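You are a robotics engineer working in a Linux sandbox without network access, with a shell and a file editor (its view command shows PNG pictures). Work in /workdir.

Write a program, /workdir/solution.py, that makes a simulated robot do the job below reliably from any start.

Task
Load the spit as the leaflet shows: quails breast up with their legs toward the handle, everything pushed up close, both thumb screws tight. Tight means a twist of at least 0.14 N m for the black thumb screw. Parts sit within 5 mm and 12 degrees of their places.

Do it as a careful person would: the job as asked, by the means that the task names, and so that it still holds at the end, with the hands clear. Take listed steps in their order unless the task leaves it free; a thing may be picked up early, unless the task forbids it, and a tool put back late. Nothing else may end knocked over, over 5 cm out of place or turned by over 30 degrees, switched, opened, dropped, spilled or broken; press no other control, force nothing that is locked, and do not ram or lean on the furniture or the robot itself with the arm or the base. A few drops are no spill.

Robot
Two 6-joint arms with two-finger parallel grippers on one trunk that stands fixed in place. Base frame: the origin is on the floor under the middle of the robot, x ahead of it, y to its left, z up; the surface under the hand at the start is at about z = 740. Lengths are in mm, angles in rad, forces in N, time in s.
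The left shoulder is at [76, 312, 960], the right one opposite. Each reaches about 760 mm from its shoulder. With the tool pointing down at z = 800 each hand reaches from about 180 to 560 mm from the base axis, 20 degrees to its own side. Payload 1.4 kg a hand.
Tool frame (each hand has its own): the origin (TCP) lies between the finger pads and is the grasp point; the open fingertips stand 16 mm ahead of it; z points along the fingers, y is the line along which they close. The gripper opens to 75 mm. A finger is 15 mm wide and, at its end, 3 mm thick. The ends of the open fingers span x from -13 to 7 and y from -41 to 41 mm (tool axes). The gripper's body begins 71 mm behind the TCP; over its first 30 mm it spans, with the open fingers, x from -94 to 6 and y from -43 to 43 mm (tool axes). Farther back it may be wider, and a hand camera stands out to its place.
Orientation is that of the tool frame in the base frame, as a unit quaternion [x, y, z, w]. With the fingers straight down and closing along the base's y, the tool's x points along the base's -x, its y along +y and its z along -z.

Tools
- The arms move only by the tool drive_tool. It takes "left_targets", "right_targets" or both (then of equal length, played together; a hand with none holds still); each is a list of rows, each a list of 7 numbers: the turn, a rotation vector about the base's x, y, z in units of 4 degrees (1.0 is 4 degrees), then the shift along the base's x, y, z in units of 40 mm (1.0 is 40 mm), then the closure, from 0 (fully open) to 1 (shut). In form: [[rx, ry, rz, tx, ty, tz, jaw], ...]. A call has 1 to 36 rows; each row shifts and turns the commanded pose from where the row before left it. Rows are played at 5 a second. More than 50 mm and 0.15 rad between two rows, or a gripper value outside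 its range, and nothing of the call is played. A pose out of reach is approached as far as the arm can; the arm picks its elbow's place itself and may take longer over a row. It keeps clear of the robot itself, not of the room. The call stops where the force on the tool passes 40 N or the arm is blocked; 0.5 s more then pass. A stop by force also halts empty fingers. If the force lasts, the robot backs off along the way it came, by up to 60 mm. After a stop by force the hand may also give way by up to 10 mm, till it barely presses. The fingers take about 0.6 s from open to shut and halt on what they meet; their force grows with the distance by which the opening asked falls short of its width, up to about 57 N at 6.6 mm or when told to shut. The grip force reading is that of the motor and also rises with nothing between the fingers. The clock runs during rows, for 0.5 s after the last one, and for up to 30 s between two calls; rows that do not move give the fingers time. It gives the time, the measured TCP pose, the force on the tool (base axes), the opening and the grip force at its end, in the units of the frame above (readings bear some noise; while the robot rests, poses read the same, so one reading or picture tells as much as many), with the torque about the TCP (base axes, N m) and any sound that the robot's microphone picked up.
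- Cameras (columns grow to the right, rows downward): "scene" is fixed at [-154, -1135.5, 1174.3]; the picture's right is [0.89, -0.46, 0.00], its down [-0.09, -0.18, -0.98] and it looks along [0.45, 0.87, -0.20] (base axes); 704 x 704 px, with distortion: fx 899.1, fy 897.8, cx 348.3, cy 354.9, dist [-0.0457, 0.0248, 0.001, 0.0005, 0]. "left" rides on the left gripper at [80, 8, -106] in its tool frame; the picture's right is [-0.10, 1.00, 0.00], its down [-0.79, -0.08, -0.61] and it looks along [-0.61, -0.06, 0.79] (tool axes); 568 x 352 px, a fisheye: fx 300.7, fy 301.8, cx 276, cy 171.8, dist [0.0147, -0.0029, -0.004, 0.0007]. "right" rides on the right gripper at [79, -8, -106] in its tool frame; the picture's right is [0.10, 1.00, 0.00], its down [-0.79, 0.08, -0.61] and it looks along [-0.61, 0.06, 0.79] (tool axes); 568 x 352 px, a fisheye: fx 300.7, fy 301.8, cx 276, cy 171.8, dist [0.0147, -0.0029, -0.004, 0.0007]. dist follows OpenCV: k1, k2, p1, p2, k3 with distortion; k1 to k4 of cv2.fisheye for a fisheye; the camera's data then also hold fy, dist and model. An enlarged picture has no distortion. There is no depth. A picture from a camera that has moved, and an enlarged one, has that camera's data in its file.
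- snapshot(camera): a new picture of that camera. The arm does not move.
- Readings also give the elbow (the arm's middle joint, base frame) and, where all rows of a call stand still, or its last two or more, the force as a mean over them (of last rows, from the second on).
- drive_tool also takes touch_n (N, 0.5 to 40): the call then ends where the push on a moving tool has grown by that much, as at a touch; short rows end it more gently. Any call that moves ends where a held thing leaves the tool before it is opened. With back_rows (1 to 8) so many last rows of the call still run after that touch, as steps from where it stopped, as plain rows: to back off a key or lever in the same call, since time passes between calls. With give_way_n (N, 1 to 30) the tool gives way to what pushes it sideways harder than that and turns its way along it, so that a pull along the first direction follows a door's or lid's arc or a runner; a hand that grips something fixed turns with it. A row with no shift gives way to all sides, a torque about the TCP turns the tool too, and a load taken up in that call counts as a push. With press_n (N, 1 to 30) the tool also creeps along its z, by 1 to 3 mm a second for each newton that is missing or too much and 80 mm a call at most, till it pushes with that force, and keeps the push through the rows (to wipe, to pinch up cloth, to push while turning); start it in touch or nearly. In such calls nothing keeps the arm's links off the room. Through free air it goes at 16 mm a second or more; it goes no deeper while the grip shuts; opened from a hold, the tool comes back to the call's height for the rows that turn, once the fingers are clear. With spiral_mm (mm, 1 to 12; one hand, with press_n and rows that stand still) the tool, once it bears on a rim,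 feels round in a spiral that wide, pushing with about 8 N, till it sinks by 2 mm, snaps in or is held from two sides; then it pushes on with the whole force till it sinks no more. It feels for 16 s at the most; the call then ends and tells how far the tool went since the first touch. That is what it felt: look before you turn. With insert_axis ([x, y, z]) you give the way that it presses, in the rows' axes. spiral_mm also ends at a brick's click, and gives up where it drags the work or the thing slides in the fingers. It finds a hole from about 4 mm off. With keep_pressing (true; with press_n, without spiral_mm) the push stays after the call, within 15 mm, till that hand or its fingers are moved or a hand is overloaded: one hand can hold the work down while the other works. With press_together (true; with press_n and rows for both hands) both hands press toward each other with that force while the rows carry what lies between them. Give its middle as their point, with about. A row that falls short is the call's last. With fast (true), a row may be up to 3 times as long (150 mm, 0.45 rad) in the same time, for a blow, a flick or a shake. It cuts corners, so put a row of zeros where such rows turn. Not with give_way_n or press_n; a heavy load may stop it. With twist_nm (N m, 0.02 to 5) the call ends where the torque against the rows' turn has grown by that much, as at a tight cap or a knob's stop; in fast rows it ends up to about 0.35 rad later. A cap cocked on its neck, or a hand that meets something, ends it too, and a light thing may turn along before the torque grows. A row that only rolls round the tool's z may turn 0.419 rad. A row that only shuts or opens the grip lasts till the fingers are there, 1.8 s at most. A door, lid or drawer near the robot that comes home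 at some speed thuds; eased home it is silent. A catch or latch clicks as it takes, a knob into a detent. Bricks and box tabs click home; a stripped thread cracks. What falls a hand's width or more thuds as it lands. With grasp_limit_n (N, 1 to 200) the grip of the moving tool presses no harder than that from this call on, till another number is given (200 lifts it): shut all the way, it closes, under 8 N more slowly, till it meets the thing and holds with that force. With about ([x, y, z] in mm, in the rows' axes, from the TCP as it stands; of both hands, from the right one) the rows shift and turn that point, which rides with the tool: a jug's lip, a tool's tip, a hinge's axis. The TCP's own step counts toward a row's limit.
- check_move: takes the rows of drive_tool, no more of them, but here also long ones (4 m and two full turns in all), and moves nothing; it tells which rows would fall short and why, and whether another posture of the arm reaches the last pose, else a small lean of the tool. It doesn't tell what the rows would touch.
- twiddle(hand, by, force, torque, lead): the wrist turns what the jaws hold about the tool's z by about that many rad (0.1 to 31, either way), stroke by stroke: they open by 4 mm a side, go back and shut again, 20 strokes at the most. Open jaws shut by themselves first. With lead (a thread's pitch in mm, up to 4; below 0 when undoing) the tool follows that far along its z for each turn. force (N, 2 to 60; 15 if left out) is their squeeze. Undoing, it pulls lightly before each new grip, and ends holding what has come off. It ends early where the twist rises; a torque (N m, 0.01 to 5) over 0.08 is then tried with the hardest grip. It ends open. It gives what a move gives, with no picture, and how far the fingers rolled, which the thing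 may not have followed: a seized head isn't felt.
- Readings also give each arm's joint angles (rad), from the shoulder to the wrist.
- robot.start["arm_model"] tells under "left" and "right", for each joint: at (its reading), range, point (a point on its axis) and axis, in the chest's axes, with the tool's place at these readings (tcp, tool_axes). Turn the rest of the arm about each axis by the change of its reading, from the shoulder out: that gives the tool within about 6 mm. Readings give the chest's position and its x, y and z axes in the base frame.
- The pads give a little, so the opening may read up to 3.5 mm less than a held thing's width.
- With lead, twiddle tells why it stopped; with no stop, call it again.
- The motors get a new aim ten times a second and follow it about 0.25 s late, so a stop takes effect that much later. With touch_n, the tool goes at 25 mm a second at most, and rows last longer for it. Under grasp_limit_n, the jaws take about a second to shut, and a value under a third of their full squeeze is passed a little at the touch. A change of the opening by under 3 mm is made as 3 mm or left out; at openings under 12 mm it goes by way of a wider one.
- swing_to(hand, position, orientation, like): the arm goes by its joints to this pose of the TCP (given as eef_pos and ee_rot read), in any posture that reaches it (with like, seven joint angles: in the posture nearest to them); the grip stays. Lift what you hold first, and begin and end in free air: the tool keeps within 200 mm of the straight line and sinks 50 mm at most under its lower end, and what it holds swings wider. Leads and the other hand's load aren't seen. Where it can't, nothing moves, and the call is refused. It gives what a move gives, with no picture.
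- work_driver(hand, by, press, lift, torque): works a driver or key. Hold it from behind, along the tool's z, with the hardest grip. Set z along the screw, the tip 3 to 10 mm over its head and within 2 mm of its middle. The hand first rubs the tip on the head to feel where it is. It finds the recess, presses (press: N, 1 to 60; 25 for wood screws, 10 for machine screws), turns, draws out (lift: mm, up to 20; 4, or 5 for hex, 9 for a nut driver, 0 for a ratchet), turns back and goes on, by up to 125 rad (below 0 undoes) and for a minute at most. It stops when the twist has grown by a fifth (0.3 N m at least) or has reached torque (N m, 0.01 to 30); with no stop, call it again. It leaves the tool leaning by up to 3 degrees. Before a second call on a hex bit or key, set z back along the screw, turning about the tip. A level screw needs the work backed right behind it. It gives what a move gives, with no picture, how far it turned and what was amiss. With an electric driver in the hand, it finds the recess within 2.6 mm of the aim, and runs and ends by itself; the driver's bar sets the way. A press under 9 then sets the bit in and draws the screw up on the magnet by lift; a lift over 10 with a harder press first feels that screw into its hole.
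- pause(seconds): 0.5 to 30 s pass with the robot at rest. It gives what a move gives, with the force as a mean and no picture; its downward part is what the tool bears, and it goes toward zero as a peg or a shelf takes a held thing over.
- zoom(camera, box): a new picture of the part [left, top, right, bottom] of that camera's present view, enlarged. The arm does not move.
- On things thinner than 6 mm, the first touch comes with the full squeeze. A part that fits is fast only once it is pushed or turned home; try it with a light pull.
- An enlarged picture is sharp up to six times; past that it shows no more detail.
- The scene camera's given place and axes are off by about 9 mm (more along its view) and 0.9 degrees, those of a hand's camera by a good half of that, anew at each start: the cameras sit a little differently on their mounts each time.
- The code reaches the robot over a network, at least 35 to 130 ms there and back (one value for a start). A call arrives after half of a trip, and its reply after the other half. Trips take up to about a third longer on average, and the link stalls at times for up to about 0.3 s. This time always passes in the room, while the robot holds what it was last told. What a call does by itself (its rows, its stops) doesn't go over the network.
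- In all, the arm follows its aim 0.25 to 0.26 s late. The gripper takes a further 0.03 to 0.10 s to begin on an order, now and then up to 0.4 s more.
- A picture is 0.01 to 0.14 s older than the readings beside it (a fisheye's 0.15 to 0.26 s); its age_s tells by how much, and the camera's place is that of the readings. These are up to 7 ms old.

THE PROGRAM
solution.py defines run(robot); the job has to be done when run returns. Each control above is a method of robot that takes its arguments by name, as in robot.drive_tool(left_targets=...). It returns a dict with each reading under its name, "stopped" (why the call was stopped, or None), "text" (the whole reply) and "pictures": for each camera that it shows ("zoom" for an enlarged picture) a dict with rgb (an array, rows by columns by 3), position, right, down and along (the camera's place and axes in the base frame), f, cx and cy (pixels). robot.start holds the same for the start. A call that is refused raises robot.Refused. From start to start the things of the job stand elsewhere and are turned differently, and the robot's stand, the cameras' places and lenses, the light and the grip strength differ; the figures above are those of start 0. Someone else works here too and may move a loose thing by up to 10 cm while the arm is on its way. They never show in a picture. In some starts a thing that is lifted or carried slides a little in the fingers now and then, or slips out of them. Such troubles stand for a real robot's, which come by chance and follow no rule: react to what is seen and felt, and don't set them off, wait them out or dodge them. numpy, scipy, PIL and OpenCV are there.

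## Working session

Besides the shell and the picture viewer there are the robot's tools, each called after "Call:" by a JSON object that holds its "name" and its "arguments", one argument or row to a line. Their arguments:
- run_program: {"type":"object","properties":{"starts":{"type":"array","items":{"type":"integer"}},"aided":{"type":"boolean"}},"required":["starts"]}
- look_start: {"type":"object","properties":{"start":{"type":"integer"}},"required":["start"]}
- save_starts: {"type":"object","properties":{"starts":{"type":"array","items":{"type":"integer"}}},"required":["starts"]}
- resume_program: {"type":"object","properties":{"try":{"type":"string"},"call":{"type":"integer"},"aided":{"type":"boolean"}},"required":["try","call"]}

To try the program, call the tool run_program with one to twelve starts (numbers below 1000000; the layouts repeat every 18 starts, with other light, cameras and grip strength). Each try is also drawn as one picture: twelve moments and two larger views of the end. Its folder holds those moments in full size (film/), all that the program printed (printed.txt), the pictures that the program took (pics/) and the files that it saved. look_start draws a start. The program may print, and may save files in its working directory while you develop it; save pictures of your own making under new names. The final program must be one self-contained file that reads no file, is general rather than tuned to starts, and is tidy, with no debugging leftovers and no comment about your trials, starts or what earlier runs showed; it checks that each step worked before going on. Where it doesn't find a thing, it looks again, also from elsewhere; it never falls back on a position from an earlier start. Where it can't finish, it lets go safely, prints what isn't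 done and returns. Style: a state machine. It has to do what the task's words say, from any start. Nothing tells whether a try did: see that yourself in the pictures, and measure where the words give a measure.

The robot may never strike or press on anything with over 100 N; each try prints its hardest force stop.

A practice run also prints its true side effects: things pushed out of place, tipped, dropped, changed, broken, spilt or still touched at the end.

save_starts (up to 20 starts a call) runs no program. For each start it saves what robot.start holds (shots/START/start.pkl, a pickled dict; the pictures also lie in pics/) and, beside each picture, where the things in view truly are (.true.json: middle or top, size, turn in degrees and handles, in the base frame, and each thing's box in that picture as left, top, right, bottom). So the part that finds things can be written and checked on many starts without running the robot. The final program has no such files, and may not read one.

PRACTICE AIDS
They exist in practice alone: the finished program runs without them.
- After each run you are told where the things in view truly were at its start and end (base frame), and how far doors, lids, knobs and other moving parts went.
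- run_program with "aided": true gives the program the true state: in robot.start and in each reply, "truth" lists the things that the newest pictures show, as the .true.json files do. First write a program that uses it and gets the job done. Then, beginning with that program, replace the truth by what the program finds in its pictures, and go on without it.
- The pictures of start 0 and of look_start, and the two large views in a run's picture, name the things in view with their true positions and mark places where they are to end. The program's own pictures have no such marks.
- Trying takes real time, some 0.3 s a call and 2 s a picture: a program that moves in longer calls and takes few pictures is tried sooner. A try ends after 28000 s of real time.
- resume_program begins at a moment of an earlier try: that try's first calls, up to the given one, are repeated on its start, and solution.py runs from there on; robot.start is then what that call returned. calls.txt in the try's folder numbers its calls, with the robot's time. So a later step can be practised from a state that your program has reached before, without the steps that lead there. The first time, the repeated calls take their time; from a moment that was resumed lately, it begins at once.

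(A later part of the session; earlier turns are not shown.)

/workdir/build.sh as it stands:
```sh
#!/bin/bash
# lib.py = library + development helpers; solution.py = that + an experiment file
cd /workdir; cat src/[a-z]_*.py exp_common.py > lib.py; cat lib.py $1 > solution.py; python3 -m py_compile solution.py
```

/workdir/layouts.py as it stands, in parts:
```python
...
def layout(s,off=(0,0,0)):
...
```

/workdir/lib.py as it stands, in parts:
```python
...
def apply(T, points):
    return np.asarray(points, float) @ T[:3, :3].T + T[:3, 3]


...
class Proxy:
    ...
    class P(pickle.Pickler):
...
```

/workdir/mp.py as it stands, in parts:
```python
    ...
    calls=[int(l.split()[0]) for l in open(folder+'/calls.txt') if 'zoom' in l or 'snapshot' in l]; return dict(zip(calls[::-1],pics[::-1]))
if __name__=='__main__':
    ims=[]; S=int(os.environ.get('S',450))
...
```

```bash
cd /workdir; cat runs/044_start8/log.txt | cut -c1-230
```

```text
   0 STATE survey bearing
  89 STATE find_parts bearing
  89   identify 7 [350.0 -150.0] 1 0.66 0.66 quail [348.6 -161.7 767.5]
  89   identify 7 [342.0 -36.0] 1 0.62 0.62 quail [337.8 -35.9 768.0]
  89   identify 7 [362.0 -282.0] 1 0.59 0.59 quail [361.0 -287.8 768.4]
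  89   identify 7 [516.0 -36.0] 1 0.68 0.68 handle [507.2 -39.8 753.6]
  89   identify 7 [442.0 230.0] 1 0.52 0.52 bearing [437.7 226.3 754.9]
  89   identify 7 [408.0 302.0] 1 0.61 0.61 screw [407.9 302.2 752.4]
  89   identify 7 [388.0 364.0] 1 0.63 0.63 screw [389.0 364.0 753.1]
  89   identify 7 [304.0 196.0] 2 0.54 0.24 end fork [298.4 184.7 753.7]
  89   identify 7 [444.0 436.0] 2 0.53 0.11 double fork [445.6 446.0 750.4]
  89   identify 7 [462.0 132.0] 2 0.56 0.21 end fork [465.2 121.4 753.6]
  89   identify 7 [512.0 244.0] 1 0.61 0.61 double fork [518.4 239.8 751.8]
  99 TROUBLE Trouble the rod is not seen clearly ['_run_module_as_main', '_run_code', '<module>', 'find_parts', 'measure_rod']
 100 CHECK recover (258s) call 100 t 146.9
 100 STATE recover bearing
 100 CHECK clear (0s) call 100 t 146.9
 100 STATE clear bearing
 100   best_mount inf handle [507.2 -39.9 752.6]
 100   best_mount inf screw [407.8 302.2 751.7]
 100   best_mount inf double fork [445.5 446.0 750.4]
 100   best_mount 1.6 end fork [465.1 121.4 752.8]
 100   best_mount inf double fork [518.4 239.8 751.7]
 106   observe double fork 0.69 [518.7 238.9 749.7] y-102.2 r[-0.9 -0.0 0.6] d[0.8 0.5 -2.0] TRUE [534, 233, 751] y-103 t0
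 106   transfer left c3.9 [36.1 -13.6 13.2] x[52.0 5.6 -23.4] z[-24.0 12.0 -50.6] to [470.0 -130.0 751.0] x[-57.3 0.0 0.0] z[0.0 0.0 57.3] 0.2s
 110   take double fork 0.66 [517.2 240.4 750.2] y-102.7 r[-0.2 -0.1 -0.5] d[-1.1 -1.8 0.5] TRUE [534, 233, 751] y-103 t0
 116   took left double fork 2.5 [36.1 -13.6 13.2] x[52.0 5.6 -23.4] z[-24.0 12.0 -50.6]
 123   slide left 8.5/9.0 r[0.3 0.1 -0.2] d[-0.7 0.5 0.0] 2.5
 123   let_go double fork [476.6 -60.3 -71.7] x[-0.8 -57.3 -0.2] z[0.3 -0.2 57.3]
 126 CHECK fetch (96s) call 126 t 204.3
 126 STATE fetch bearing
 133   observe bearing 0.84 [435.7 227.1 757.0] y-67.8 r[-0.5 1.0 -0.3] d[-1.5 -1.5 2.9] TRUE [452, 221, 755] y-68 t0
 133   best_mount 2.3 bearing [435.7 227.1 757.0]
 138   take bearing 0.81 [439.3 222.0 757.3] y-68.9 r[-0.0 -0.0 -1.1] d[6.1 1.4 0.2] TRUE [452, 221, 755] y-68 t0
 144   took right bearing 23.8 [0.0 -19.0 17.1] x[0.0 -41.5 -39.5] z[0.0 39.5 -41.5]
 147   check_hold bearing 0.71 [436.0 216.2 757.5] y-68.4 r[0.0 0.5 0.5] d[-0.5 0.6 -0.5] TRUE [450, 212, 755] y-67 t2
 148 CHECK mount (53s) call 148 t 242.4
 148 STATE mount bearing
 152   check_hold bearing 0.80 [526.8 -121.6 821.0] y-87.4 r[-0.2 0.4 1.5] d[-0.3 -1.0 0.1] TRUE [536, -126, 821] y-88 t1
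 152   rod_error [0.0 0.0 0.0]
 152   sight [469.3 -3.0 0.2] x[57.3 2.0 -0.5] z[0.5 0.5 57.3] roll -0
 160   slide right 28.8/28.0 r[0.2 -0.1 0.1] d[0.2 0.0 -0.2] 23.5
 161   slide right 20.5/21.0 r[0.0 0.3 0.2] d[0.1 -0.0 -1.0] 23.5
 161 CHECK advance (42s) call 161 t 262.1
 161 STATE advance bearing
 164   slide right 178.1/176.0 r[0.5 0.0 0.3] d[0.5 0.0 2.6] 23.5
 164   let_go bearing [238.1 0.4 2.6] x[57.3 0.3 -0.5] z[0.5 0.0 57.3]
 167 CHECK push (17s) call 167 t 272.3
 167 STATE push bearing
 167   best_reach left [18.7 -13.7 19.0] x[-0.0 -49.1 -29.5] z[-12.5 28.7 -48.0] from 246 to 3 goal 3 0.2s
 184   slide left 236.6/242.9 r[-1.0 0.3 -0.3] d[1.2 -0.1 -0.4] 0.0
 186 CHECK inspect (60s) call 186 t 313.6
 186 STATE inspect bearing
 193   rod_error [-0.2 -0.0 -0.2]
 193   rod_error [-0.2 -0.0 0.0]
 193   measure_on_rod bearing 0.86 [524.9 334.1 820.2] y-89.3 r[-0.1 0.1 0.1] d[4.4 0.1 -0.1] TRUE [541, 328, 819] y-90 t0
 193   on rod bearing [13.6 0.1 -0.1] x[57.3 0.1 -0.1] z[0.1 0.1 57.3] roll -0 TRUE [541, 328, 819] y-90 t0
 194 CHECK fetch (13s) call 194 t 325.1
 194 STATE fetch end fork
 200   observe end fork 0.79 [297.8 185.4 752.4] y-18.4 r[-0.6 0.1 0.4] d[-0.7 0.5 0.5] TRUE [330, 175, 756] y-19 t0
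 200   best_mount 0.3 end fork [297.8 185.4 752.4]
 205   take end fork 0.79 [297.5 182.7 752.1] y-19.1 r[0.1 -0.1 -0.7] d[0.5 -2.6 -0.3] TRUE [330, 175, 756] y-19 t0
 208   took right end fork 21.6 [0.0 -13.9 19.3] x[0.0 -49.1 -29.5] z[0.0 29.5 -49.1]
 211   check_hold end fork 0.76 [292.0 173.5 756.3] y-19.5 r[-0.0 0.6 -0.3] d[-0.6 0.2 0.6] TRUE [324, 165, 759] y-20 t3
 212 CHECK mount (48s) call 212 t 355.8
 212 STATE mount end fork
 216   check_hold end fork 0.65 [532.1 -123.3 819.1] y-89.2 r[0.4 0.3 0.1] d[0.2 0.1 -0.0] TRUE [542, -145, 823] y-89 t0
 216   rod_error [0.2 0.0 0.4]
 216   sight [471.1 2.0 -2.1] x[57.3 0.1 -0.4] z[0.4 0.0 57.3] roll -0
 220   slide right 28.0/28.0 r[0.0 -0.1 0.1] d[-0.4 -0.0 0.2] 21.6
 222   slide right 20.3/20.0 r[0.1 0.1 -0.0] d[-0.2 -0.0 0.5] 21.6
 222 CHECK advance (26s) call 222 t 371.9
 222 STATE advance end fork
 224   slide right 115.9/116.0 r[0.4 0.1 -0.1] d[0.6 0.0 1.6] 21.6
 224   let_go end fork [299.6 0.6 1.6] x[57.3 -0.1 -0.4] z[0.4 0.1 57.3]
 227 CHECK push (13s) call 227 t 380.2
 227 STATE push end fork
 227   best_reach left [17.7 -16.5 18.0] x[-0.0 -45.3 -35.1] z[-12.5 34.3 -44.2] from 308 to 26 goal 26 0.2s
 234   settle miss 5.0 r[0.4 1.1 0.3] d[-3.7 0.2 -2.7] push_home
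 243   slide left 275.4/281.7 r[-0.7 -0.1 -0.4] d[2.1 0.0 -0.6] 0.0
 245 CHECK inspect (61s) call 245 t 420.2
 245 STATE inspect end fork
 252   rod_error [0.2 0.0 0.2]
 252   rod_error [0.0 0.0 -0.0]
 252   measure_on_rod end fork 0.66 [525.0 314.0 820.2] y-89.6 r[0.4 0.0 -0.2] d[1.6 0.1 -0.1] TRUE [541, 287, 824] y-90 t0
 252   measure_on_rod bearing 0.54 [524.8 334.3 820.2] y-89.5 r[-0.4 0.0 -0.2] d[-0.1 0.1 -0.1] TRUE [541, 328, 819] y-90 t0
 252   on rod bearing [13.5 0.1 -0.1] x[57.3 -0.2 -0.0] z[0.0 0.4 57.3] roll -0 TRUE [541, 328, 819] y-90 t0
 252   on rod end fork [33.8 0.1 -0.1] x[57.3 -0.2 -0.0] z[0.0 -0.4 57.3] roll 0 TRUE [541, 287, 824] y-90 t0
 253 CHECK fetch (15s) call 253 t 432.1
 253 STATE fetch quail
 261   observe quail 0.71 [360.6 -287.3 766.0] y-81.7 r[0.2 -0.4 0.1] d[-0.5 -0.1 0.4] TRUE [369, -289, 771] y-82 t0
 261   best_mount 0.4 quail [360.6 -287.3 766.0]
 264   take quail 0.71 [360.7 -285.2 765.9] y-81.5 r[-0.1 0.0 0.2] d[-2.1 0.4 -0.1] TRUE [369, -289, 771] y-82 t0
 269   settle miss 2.5 r[0.1 0.1 -0.2] d[-1.8 0.5 -1.7] take
 270   took right quail 54.6 [-3.1 0.0 6.9] x[-54.7 0.0 16.9] z[-16.9 0.0 -54.7]
 273   check_hold quail 0.65 [358.1 -287.0 786.4] y-81.6 r[-0.1 -0.7 -0.2] d[2.8 -0.8 -1.0] TRUE [367, -289, 792] y-82 t0
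 274 CHECK mount (49s) call 274 t 465.8
 274 STATE mount quail
 278   check_hold quail 0.67 [533.6 -154.0 822.2] y-88.1 r[0.0 0.0 1.1] d[-0.2 -0.8 0.1] TRUE [543, -158, 828] y-89 t0
 278   rod_error [0.5 0.0 0.0]
 278   sight [501.9 2.9 1.4] x[57.3 1.2 0.2] z[-0.2 -0.7 57.3] roll 1
 285   slide right 27.3/28.0 r[-0.4 0.7 0.2] d[-4.0 -0.0 -3.5] 54.6
 288   slide right 55.6/56.0 r[0.2 0.8 0.0] d[-4.6 -0.1 -1.1] 54.6
 288 CHECK advance (42s) call 288 t 487.6
 288 STATE advance quail
 290   slide right 40.4/40.0 r[0.4 0.5 0.2] d[-3.4 -0.0 1.0] 54.6
 293   check_hold quail 0.71 [525.3 -30.7 816.7] y-90.8 r[0.7 -0.3 -1.5] d[2.6 0.5 -0.7] TRUE [536, -33, 824] y-91 t0
 293   rod_error [1.0 0.0 0.1]
 293   sight [378.5 -4.7 -1.2] x[57.3 -1.4 -0.2] z[0.2 0.1 57.3] roll -0
 295   let_go quail [377.7 -0.0 -1.2] x[57.3 0.1 0.1] z[-0.0 -0.4 57.3]
 296     before TRUE [540, -32, 824] y-90 t1 rod [524.6 347.8 820.2] [528.8 -29.9 820.7]
 301     after TRUE [541, -32, 824] y-90 t0
 302 CHECK inspect (26s) call 302 t 501.9
 302 STATE inspect quail
 308   rod_error [0.2 0.0 0.2]
 308   rod_error [1.2 0.0 0.0]
 308   measure_on_rod quail 0.60 [529.2 -27.8 819.4] y-89.6 r[1.3 -0.3 -0.2] d[-1.9 0.5 0.2] TRUE [541, -32, 824] y-90 t0
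 308   on rod quail [375.6 0.5 -1.3] x[57.3 -0.2 0.3] z[-0.3 -1.3 57.3] roll 1 TRUE [541, -32, 824] y-90 t0
 309 CHECK change_hands (14s) call 309 t 513.3
 309 STATE change_hands quail
 309   best_reach left [-6.7 -3.5 12.9] x[-54.7 6.9 -15.5] z[16.9 22.3 -50.0] from 376 to 87 goal 87 0.5s
 318   took left quail 55.4 [-6.7 -3.5 12.9] x[-54.7 6.9 -15.5] z[16.9 22.3 -50.0]
 320   check_hold quail 0.50 [531.0 -25.7 819.6] y-93.1 r[1.5 2.2 -3.6] d[-2.1 1.8 0.2] TRUE [543, -32, 824] y-94 t1
 320   rod_error [-1.4 -0.0 -0.5]
 320   sight [373.5 3.9 -1.2] x[57.1 -3.7 -1.9] z[1.8 -2.9 57.2] roll 3
 321 CHECK advance (27s) call 321 t 536.3
 321 STATE advance quail
 325   slide left 237.9/237.5 r[0.3 1.3 0.3] d[-4.0 -0.1 -8.7] 52.1
 328   check_hold quail 0.33 [526.3 212.2 812.2] y-94.2 r[1.9 1.7 -5.2] d[1.3 4.0 2.3] TRUE [534, 186, 824] y-96 t5
 328   check_hold quail 0.32 [520.7 206.2 819.1] y-98.6 r[29.4 3.5 -9.7] d[7.1 -2.9 9.8] TRUE [534, 186, 824] y-96 t5
 328   rod_error [-0.2 -0.0 -0.1]
 328   sight [135.6 -3.1 -1.2] x[57.1 -4.8 -1.9] z[1.9 -0.7 57.3] roll 1
 334   slide left 22.2/22.0 r[-0.2 0.1 0.1] d[0.2 0.0 0.3] 52.1
 337   slide left 26.7/26.8 r[-0.1 -0.1 0.1] d[1.5 0.0 0.9] 52.1
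 341   let_go quail [85.4 1.0 -3.0] x[57.3 -0.1 0.2] z[-0.2 0.0 57.3]
 342     before TRUE [540, 237, 825] y-90 t4 rod [524.6 347.8 820.2] [525.5 262.4 820.3]
 347     after TRUE [540, 237, 824] y-90 t0
 348 CHECK inspect (72s) call 348 t 571.2
 348 STATE inspect quail
 355   rod_error [-0.4 -0.0 -0.3]
 355   rod_error [0.0 0.0 0.0]
 355   measure_on_rod quail 0.20 [528.3 254.5 818.4] y-89.9 r[-23.3 -0.0 -0.6] d[7.8 2.7 -0.5] TRUE [540, 237, 824] y-90 t0
 355 TROUBLE Missing the quail is not seen on the rod ['_run_module_as_main', '_run_code', '<module>', 'inspect', 'measure_on_rod']
 356 CHECK recover (17s) call 356 t 584.2
 356 STATE recover quail
 362   rod_error [1.0 0.0 0.8]
 362   rod_error [-1.2 -0.0 -0.0]
 362   measure_on_rod quail 0.54 [525.4 242.7 819.4] y-89.5 r[-0.1 0.3 -0.1] d[19.6 -0.4 0.5] TRUE [540, 237, 824] y-90 t0
 362   on rod quail [105.0 -0.4 -1.0] x[57.3 -0.1 -0.3] z[0.3 0.1 57.3] roll -0 TRUE [540, 237, 824] y-90 t0
 363 CHECK inspect (13s) call 363 t 597.0
 363 STATE inspect quail
 369   rod_error [0.6 0.0 0.5]
 369   rod_error [0.0 0.0 0.0]
 369   measure_on_rod quail 0.58 [524.6 243.2 819.8] y-89.4 r[0.4 0.1 -0.0] d[-0.5 -1.2 0.9] TRUE [540, 237, 824] y-90 t0
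 369   measure_on_rod end fork 0.60 [525.0 312.0 820.3] y-89.3 r[0.5 0.2 0.0] d[1.9 0.1 0.0] TRUE [541, 287, 824] y-90 t0
 369   on rod end fork [35.7 0.1 0.0] x[57.3 0.0 -0.2] z[0.2 -0.5 57.3] roll 1 TRUE [541, 287, 824] y-90 t0
 369   on rod quail [104.6 -1.2 -0.6] x[57.3 -0.0 -0.1] z[0.0 -0.4 57.3] roll 0 TRUE [540, 237, 824] y-90 t0
 370 CHECK change_hands (17s) call 370 t 609.9
 370 STATE change_hands quail
 370   best_reach left [-4.0 0.0 7.0] x[-57.3 0.0 0.0] z[0.0 0.0 -57.3] from 105 to 87 goal 87 0.1s
 376   settle miss 2.1 r[0.1 0.1 0.2] d[-1.1 0.6 -1.7] take
 377   took left quail 54.0 [-4.0 0.0 7.0] x[-57.3 0.0 0.0] z[0.0 0.0 -57.3]
 379   check_hold quail 0.53 [525.5 242.5 819.4] y-89.9 r[0.1 0.3 -0.4] d[0.7 0.9 -0.4] TRUE [539, 236, 824] y-90 t0
 379   rod_error [0.0 0.0 -0.0]
 379   sight [105.3 -0.3 -1.2] x[57.3 -0.5 -0.4] z[0.4 -0.5 57.3] roll 1
 380 CHECK advance (22s) call 380 t 628.2
 380 STATE advance quail
 386   slide left 13.1/20.3 r[-0.6 -0.5 -0.4] d[1.9 -0.2 2.1] 54.0
 390   let_go quail [92.1 0.4 -1.8] x[57.3 -0.3 0.5] z[-0.5 -0.2 57.3]
 391     before TRUE [540, 247, 824] y-90 t0 rod [524.6 347.8 820.2] [525.6 255.7 820.3]
 396     after TRUE [540, 247, 824] y-90 t0
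 397 CHECK inspect (41s) call 397 t 646.8
 397 STATE inspect quail
 403   rod_error [0.8 0.0 0.6]
 403   rod_error [0.0 0.0 0.0]
 403   measure_on_rod quail 0.58 [524.6 253.5 819.8] y-89.4 r[0.7 -0.1 -0.1] d[2.0 -1.1 0.9] TRUE [540, 247, 824] y-90 t0
 403   measure_on_rod end fork 0.68 [525.0 312.1 820.3] y-89.3 r[0.9 -0.1 0.1] d[-0.0 -0.0 -0.0] TRUE [540, 287, 824] y-90 t0
 403   on rod end fork [35.7 -0.0 -0.0] x[57.3 0.1 0.1] z[-0.1 -0.9 57.3] roll 1 TRUE [540, 287, 824] y-90 t0
 403   on rod quail [94.3 -1.1 -0.6] x[57.3 -0.1 0.1] z[-0.1 -0.7 57.3] roll 1 TRUE [540, 247, 824] y-90 t0
 404 CHECK fetch (14s) call 404 t 660.0
 404 STATE fetch double fork
 411   observe double fork 0.80 [470.5 -130.8 751.5] y179.1 r[0.2 0.0 -0.8] d[-0.9 0.9 0.5] TRUE [482, -135, 751] y178 t0
 411   best_mount 0.3 double fork [470.5 -130.8 751.5]
 415   take double fork 0.73 [470.5 -130.1 751.5] y179.1 r[-0.3 -0.0 0.1] d[-0.1 -0.7 0.1] TRUE [482, -135, 751] y178 t0
 423   took right double fork 13.4 [-0.0 13.9 19.3] x[-0.0 49.1 -29.5] z[0.0 -29.5 -49.1]
 426   check_hold double fork 0.67 [458.8 -132.4 761.3] y-179.7 r[-0.3 -0.1 1.2] d[0.8 -0.6 -0.8] TRUE [469, -137, 761] y179 t2
 427 CHECK mount (52s) call 427 t 697.1
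 427 STATE mount double fork
 431   check_hold double fork 0.57 [529.6 -115.5 817.3] y90.2 r[0.7 -0.4 -0.5] d[-0.1 0.0 0.1] TRUE [539, -121, 818] y90 t1
 431   rod_error [-0.1 -0.0 -0.2]
 431   sight [463.3 0.0 -3.3] x[-57.3 0.4 0.2] z[0.2 1.4 57.3] roll 1
 441   slide right 26.9/28.0 r[0.0 -0.3 -0.2] d[0.2 -0.7 -0.6] 13.4
 446   slide right 14.8/16.0 r[0.0 -0.2 -0.3] d[0.2 -0.7 -0.5] 13.4
 446 CHECK advance (56s) call 446 t 724.9
 446 STATE advance double fork
 448   slide right 124.3/124.0 r[0.8 0.0 0.1] d[0.6 0.0 1.4] 13.4
 448   let_go double fork [293.3 0.5 1.4] x[-57.3 -0.1 0.8] z[0.8 0.0 57.3]
 451 CHECK change_hands (17s) call 451 t 733.9
 451 STATE change_hands double fork
 451   best_reach left [0.0 -13.9 19.3] x[0.0 -49.1 -29.5] z[0.0 29.5 -49.1] from 293 to 141 goal 141 0.1s
 457   settle miss 3.9 r[0.2 -0.8 -0.0] d[2.6 -2.0 1.7] take
 462   took left double fork 13.4 [-0.0 13.9 19.3] x[-0.0 49.1 -29.5] z[0.0 -29.5 -49.1]
 462 CHECK advance (26s) call 462 t 758.1
 462 STATE advance double fork
 467   slide left 129.3/117.8 r[1.8 0.1 1.6] d[0.4 1.2 -0.1] 13.4
 476   slide left 19.7/19.0 r[-0.0 -0.1 0.4] d[0.0 0.0 0.8] 13.4
 476   let_go double fork [153.3 0.1 0.8] x[-57.3 -1.9 -0.9] z[-0.9 -0.1 57.3]
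 479 CHECK push (38s) call 479 t 780.7
 479 STATE push double fork
 479   best_reach left [13.7 -13.7 19.0] x[-0.0 -49.1 -29.5] z[-12.5 28.7 -48.0] from 161 to 138 goal 138 0.0s
 490   slide left 19.8/23.3 r[-0.5 0.2 -0.3] d[-1.8 -1.3 -1.8] 0.0
 492 CHECK inspect (33s) call 492 t 799.4
 492 STATE inspect double fork
 499   rod_error [0.2 0.0 0.2]
 499   rod_error [-0.0 -0.0 -0.0]
 499   measure_on_rod double fork 0.69 [526.1 199.5 820.3] y89.4 r[-0.3 -0.3 -1.3] d[-6.9 0.1 -0.1] TRUE [540, 193, 819] y89 t0
 499   measure_on_rod quail 0.65 [524.3 253.1 819.6] y-90.2 r[1.5 -0.1 -0.9] d[0.4 -1.4 0.7] TRUE [539, 247, 824] y-91 t0
 499   on rod quail [94.7 -1.4 -0.8] x[57.3 -0.9 0.1] z[-0.2 -1.5 57.3] roll 1 TRUE [539, 247, 824] y-91 t0
 499   on rod double fork [148.3 -0.1 -0.1] x[-57.3 1.3 0.3] z[0.3 -0.3 57.3] roll -0 TRUE [540, 193, 819] y89 t0
 500 CHECK fetch (14s) call 500 t 811.7
 500 STATE fetch quail
 508   observe quail 0.77 [347.8 -161.8 766.1] y-89.8 r[0.2 0.2 0.4] d[0.1 -0.7 1.1] TRUE [359, -164, 771] y-90 t0
 508   best_mount 0.6 quail [347.8 -161.8 766.1]
 511   take quail 0.79 [347.0 -160.2 766.1] y-89.4 r[0.1 -0.1 0.4] d[-1.6 -0.8 -0.1] TRUE [359, -164, 771] y-90 t0
 519   took right quail 54.9 [-3.1 0.0 6.9] x[-54.7 0.0 16.9] z[-16.9 0.0 -54.7]
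 522   check_hold quail 0.23 [351.2 -158.5 788.4] y-79.5 r[3.5 -0.4 9.8] d[-1.5 3.1 0.6] TRUE [357, -167, 783] y-90 t31
 522   check_hold quail 0.34 [350.5 -156.2 785.8] y-101.0 r[-7.6 46.6 -8.9] d[-4.0 2.5 -2.9] TRUE [357, -167, 783] y-90 t31
 523 CHECK mount (52s) call 523 t 847.4
 523 STATE mount quail
 527   check_hold quail 0.20 [529.2 -150.9 820.5] y-84.1 r[-0.6 -0.3 4.6] d[-4.1 0.2 -0.8] TRUE [536, -160, 794] y77 t111
 527   check_hold quail 0.26 [528.3 -149.6 817.0] y-89.0 r[-6.5 34.2 1.4] d[-6.5 -0.9 -2.7] TRUE [536, -160, 794] y77 t111
 527   rod_error [0.0 0.0 0.0]
 527   sight [497.4 -1.8 -3.8] x[56.1 0.4 -11.5] z[11.5 2.6 56.1] roll -2
 531   slide right 29.2/28.0 r[0.0 -0.1 -0.1] d[1.9 0.0 1.1] 53.2
 532 !! drive_tool {'stopped': 'stopped in row 6 (right hand): the held thing left the tool; the commanded pose is now the measured one'}
 533 TROUBLE Dropped the quail has slipped out of the right hand ['mount', 'thread', 'slide', 'followed', 'follow']
 533 CHECK recover (39s) call 533 t 866.3
 533 STATE recover quail
 546   observe quail 0.19 [525.1 -88.5 762.0] y-97.0 r[-0.5 0.4 -7.4] d[-8.2 -9.6 0.5] TRUE [542, -143, 762] y72 t167
 546 TROUBLE Missing the quail is not where it was ['_run_module_as_main', '_run_code', '<module>', 'recover', 'observe']
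 561   identify 3 [556.0 -180.0] 1 0.27 0.27 quail [534.7 -153.3 751.3]
 561   identify 3 [548.0 16.0] 1 0.00 0.00 quail [543.8 21.8 774.9]
 561   identify 3 [570.0 -192.0] 1 0.20 0.20 quail [584.7 -178.1 773.0]
 561   fit_at_spot quail 0.38 [538.5 -137.5 762.4] y83.0 r[0.0 -8.3 1.1] d[5.2 -0.7 1.3] TRUE [542, -143, 762] y72 t167
 561   identify 3 [566.0 -170.0] 1 0.38 0.38 quail [538.5 -137.5 762.4]
 570   identify 3 [514.0 -172.0] 1 0.29 0.29 quail [535.2 -153.5 766.6]
 579   fit_at_spot quail 0.37 [532.1 -136.0 769.2] y74.2 r[0.1 -0.3 1.6] d[2.5 0.1 -0.4] TRUE [542, -143, 762] y72 t167
 579   identify 3 [542.0 -142.0] 1 0.37 0.37 quail [532.1 -136.0 769.2]
 588   fit_at_spot quail 0.37 [532.1 -135.5 765.8] y70.8 r[0.7 0.7 4.9] d[-4.9 -0.8 0.3] TRUE [542, -143, 762] y72 t167
 588   identify 3 [538.0 -102.0] 1 0.37 0.37 quail [532.1 -135.5 765.8]
 597   identify 3 [566.0 -170.0] 1 0.23 0.23 quail [536.4 -143.2 762.0]
 606   identify 3 [538.0 -170.0] 1 0.27 0.27 quail [532.9 -151.7 765.0]
 615   identify 3 [502.0 -144.0] 1 0.30 0.30 quail [528.6 -150.9 762.5]
 624   fit_at_spot quail 0.35 [533.7 -137.0 766.9] y77.2 r[-0.1 -0.5 -2.1] d[-0.6 1.2 0.5] TRUE [542, -143, 762] y72 t167
 624   identify 3 [514.0 -122.0] 1 0.35 0.35 quail [533.7 -137.0 766.9]
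 634   identify 3 [548.0 16.0] 1 0.18 0.18 quail [551.4 23.6 774.8]
 635 CHECK search (403s) call 635 t 1105.8
 635 STATE search quail
 727   identify 7 [530.0 136.0] 2 0.59 0.35 end fork [537.0 124.4 749.5]
 727   identify 7 [550.0 102.0] 2 0.55 0.34 end fork [535.8 125.3 751.0]
 727   identify 6 [382.0 -42.0] 2 0.41 0.05 quail [366.5 -27.5 753.5]
 737   fit_at_spot end fork 0.71 [537.3 124.6 751.0] y-151.2 r[-0.0 -0.1 -0.1] d[0.0 0.0 0.0] TRUE [535, 111, 756] y-152 t0
 737   identify 3 [537.0 124.4] 2 0.71 0.53 end fork [537.3 124.6 751.0]
 747   fit_at_spot quail 0.43 [532.6 -137.8 765.4] y75.6 r[0.5 -0.7 0.5] d[-0.4 -0.3 -0.6] TRUE [542, -143, 762] y72 t167
 747   identify 3 [542.0 -132.0] 1 0.43 0.43 quail [532.6 -137.8 765.4]
 748 CHECK clear (395s) call 748 t 1300.2
 748 STATE clear quail
 748   best_mount inf handle [507.2 -39.9 752.6]
 748   best_mount 0.9 screw [407.8 302.2 751.7]
 748   best_mount inf double fork [445.5 446.0 750.4]
 748   best_mount inf end fork [537.3 124.6 751.0]
 755   observe end fork 0.78 [537.8 125.3 749.7] y-151.5 r[0.2 -0.4 -0.3] d[-0.8 -0.4 -1.2] TRUE [535, 111, 756] y-152 t0
 755   transfer left c4.1 [39.8 -11.0 11.5] x[-54.7 -15.4 7.3] z[-8.8 4.4 -56.4] to [330.0 80.0 751.0] x[-57.3 0.0 0.0] z[0.0 0.0 57.3] 1.0s
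 759   take end fork 0.74 [537.6 124.2 749.9] y-149.1 r[-0.0 -0.1 2.4] d[0.6 0.9 0.1] TRUE [535, 111, 756] y-152 t0
 762   settle miss 12.7 r[1.5 2.3 0.1] d[-8.6 5.7 -10.8] take
 766   settle miss 3.8 r[0.2 0.9 -0.0] d[-0.7 2.0 2.8] take
 767 TROUBLE Missing the fingers did not get hold of the end fork ['<module>', 'clear', 'transfer', 'lift', 'take']
 767 CHECK recover (73s) call 767 t 1349.8
 767 STATE recover quail
 779   observe end fork 0.82 [544.1 125.7 748.6] y-136.4 r[0.1 0.2 15.1] d[-5.7 2.7 -1.1] TRUE [543, 107, 756] y-138 t0
 780 CHECK clear (28s) call 780 t 1371.0
 780 STATE clear quail
 780   best_mount inf handle [507.2 -39.9 752.6]
 780   best_mount 0.9 screw [407.8 302.2 751.7]
 780   best_mount inf double fork [445.5 446.0 750.4]
 780   best_mount inf end fork [544.1 125.7 748.6]
 786   observe end fork 0.55 [550.4 131.6 752.4] y-136.7 r[0.2 0.1 -0.3] d[-8.6 0.1 3.8] TRUE [543, 107, 756] y-138 t0
 786   transfer left c3.3 [43.4 -12.1 9.6] x[-50.7 -4.2 26.4] z[-26.7 8.1 -50.0] to [435.0 10.0 751.0] x[0.0 57.3 0.0] z[0.0 0.0 57.3] 0.3s
 790   take end fork 0.62 [543.3 126.8 752.2] y-139.7 r[0.1 -0.0 -3.0] d[8.4 -1.4 -0.2] TRUE [543, 107, 756] y-138 t0
 793   settle miss 10.4 r[2.6 -1.1 1.2] d[4.4 3.2 9.0] take
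 797   settle miss 4.3 r[0.9 1.0 0.7] d[-1.1 2.3 2.4] take
 798   took left end fork 2.8 [43.4 -12.1 9.6] x[-50.7 -4.2 26.4] z[-26.7 8.1 -50.0]
 799 TROUBLE Trouble no clear way for the left arm ['clear', 'transfer', 'put_down', 'go', 'travel', 'route']
 799 CHECK recover (66s) call 799 t 1418.1
 799 SPENT 2650 388.909751172 {'pause': array([193.0, 269.9, 36071.5]), 'snapshot': array([83.0, 144.3, 0.0]), 'drive_tool': array([429.0, 1534.6, 89095.0]), 'zoom': array([93.0, 122.0, 0.0]), 'swing_to': array([1.0, 1.3, 0.8])}
```

```bash
cd /workdir; ./build.sh exp9.py; cat > tv.py <<'EOF'
from layouts import *
def topview(job,title='',extra=(),k=0.5):
    im=np.full((int(560*k),int(1240*k),3),255,np.uint8)
    px=lambda P:np.c_[(620-P[:,1])*k,(780-P[:,0])*k].astype(np.int32)
    col={'rod':(0,0,255),'stand':(90,90,90),'quail':(150,180,230),'handle':(40,90,160),'screw':(0,0,0),'bearing':(0,170,200),'end fork':(200,0,0),'double fork':(0,150,0)}
    cv2.polylines(im,[px(job.world.border[:,0])],True,(180,180,180))
    for t in sorted(list(job.world.things)+list(extra),key=lambda t:t.high[2]):
        for p in t.shape.pieces:
            h=cv2.convexHull(px(apply(t.T,p)))
            (cv2.fillConvexPoly(im,h,col[t.name]) if t.name in col else cv2.polylines(im,[h],True,(150,150,150)))
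    cv2.putText(im,title,(5,20),0,.6,(0,0,0),2)
    return im
if __name__=='__main__':
    ims=[topview(layout(s),str(s)) for s in range(18)]
    cv2.imwrite('v/a.png',np.vstack([np.hstack(ims[i:i+3]) for i in range(0,18,3)]))
EOF
python3 tv.py; head -5 runs/044_start8/calls.txt; ls shots | tr '\n' ' '
```

```text
1 1.1 s pause
2 1.2 s snapshot
3 2.3 s pause
4 2.4 s snapshot
5 7.9 s drive_tool
0 1 10 11 12 13 14 15 16 17 2 3 4 5 6 7 8 9 
```

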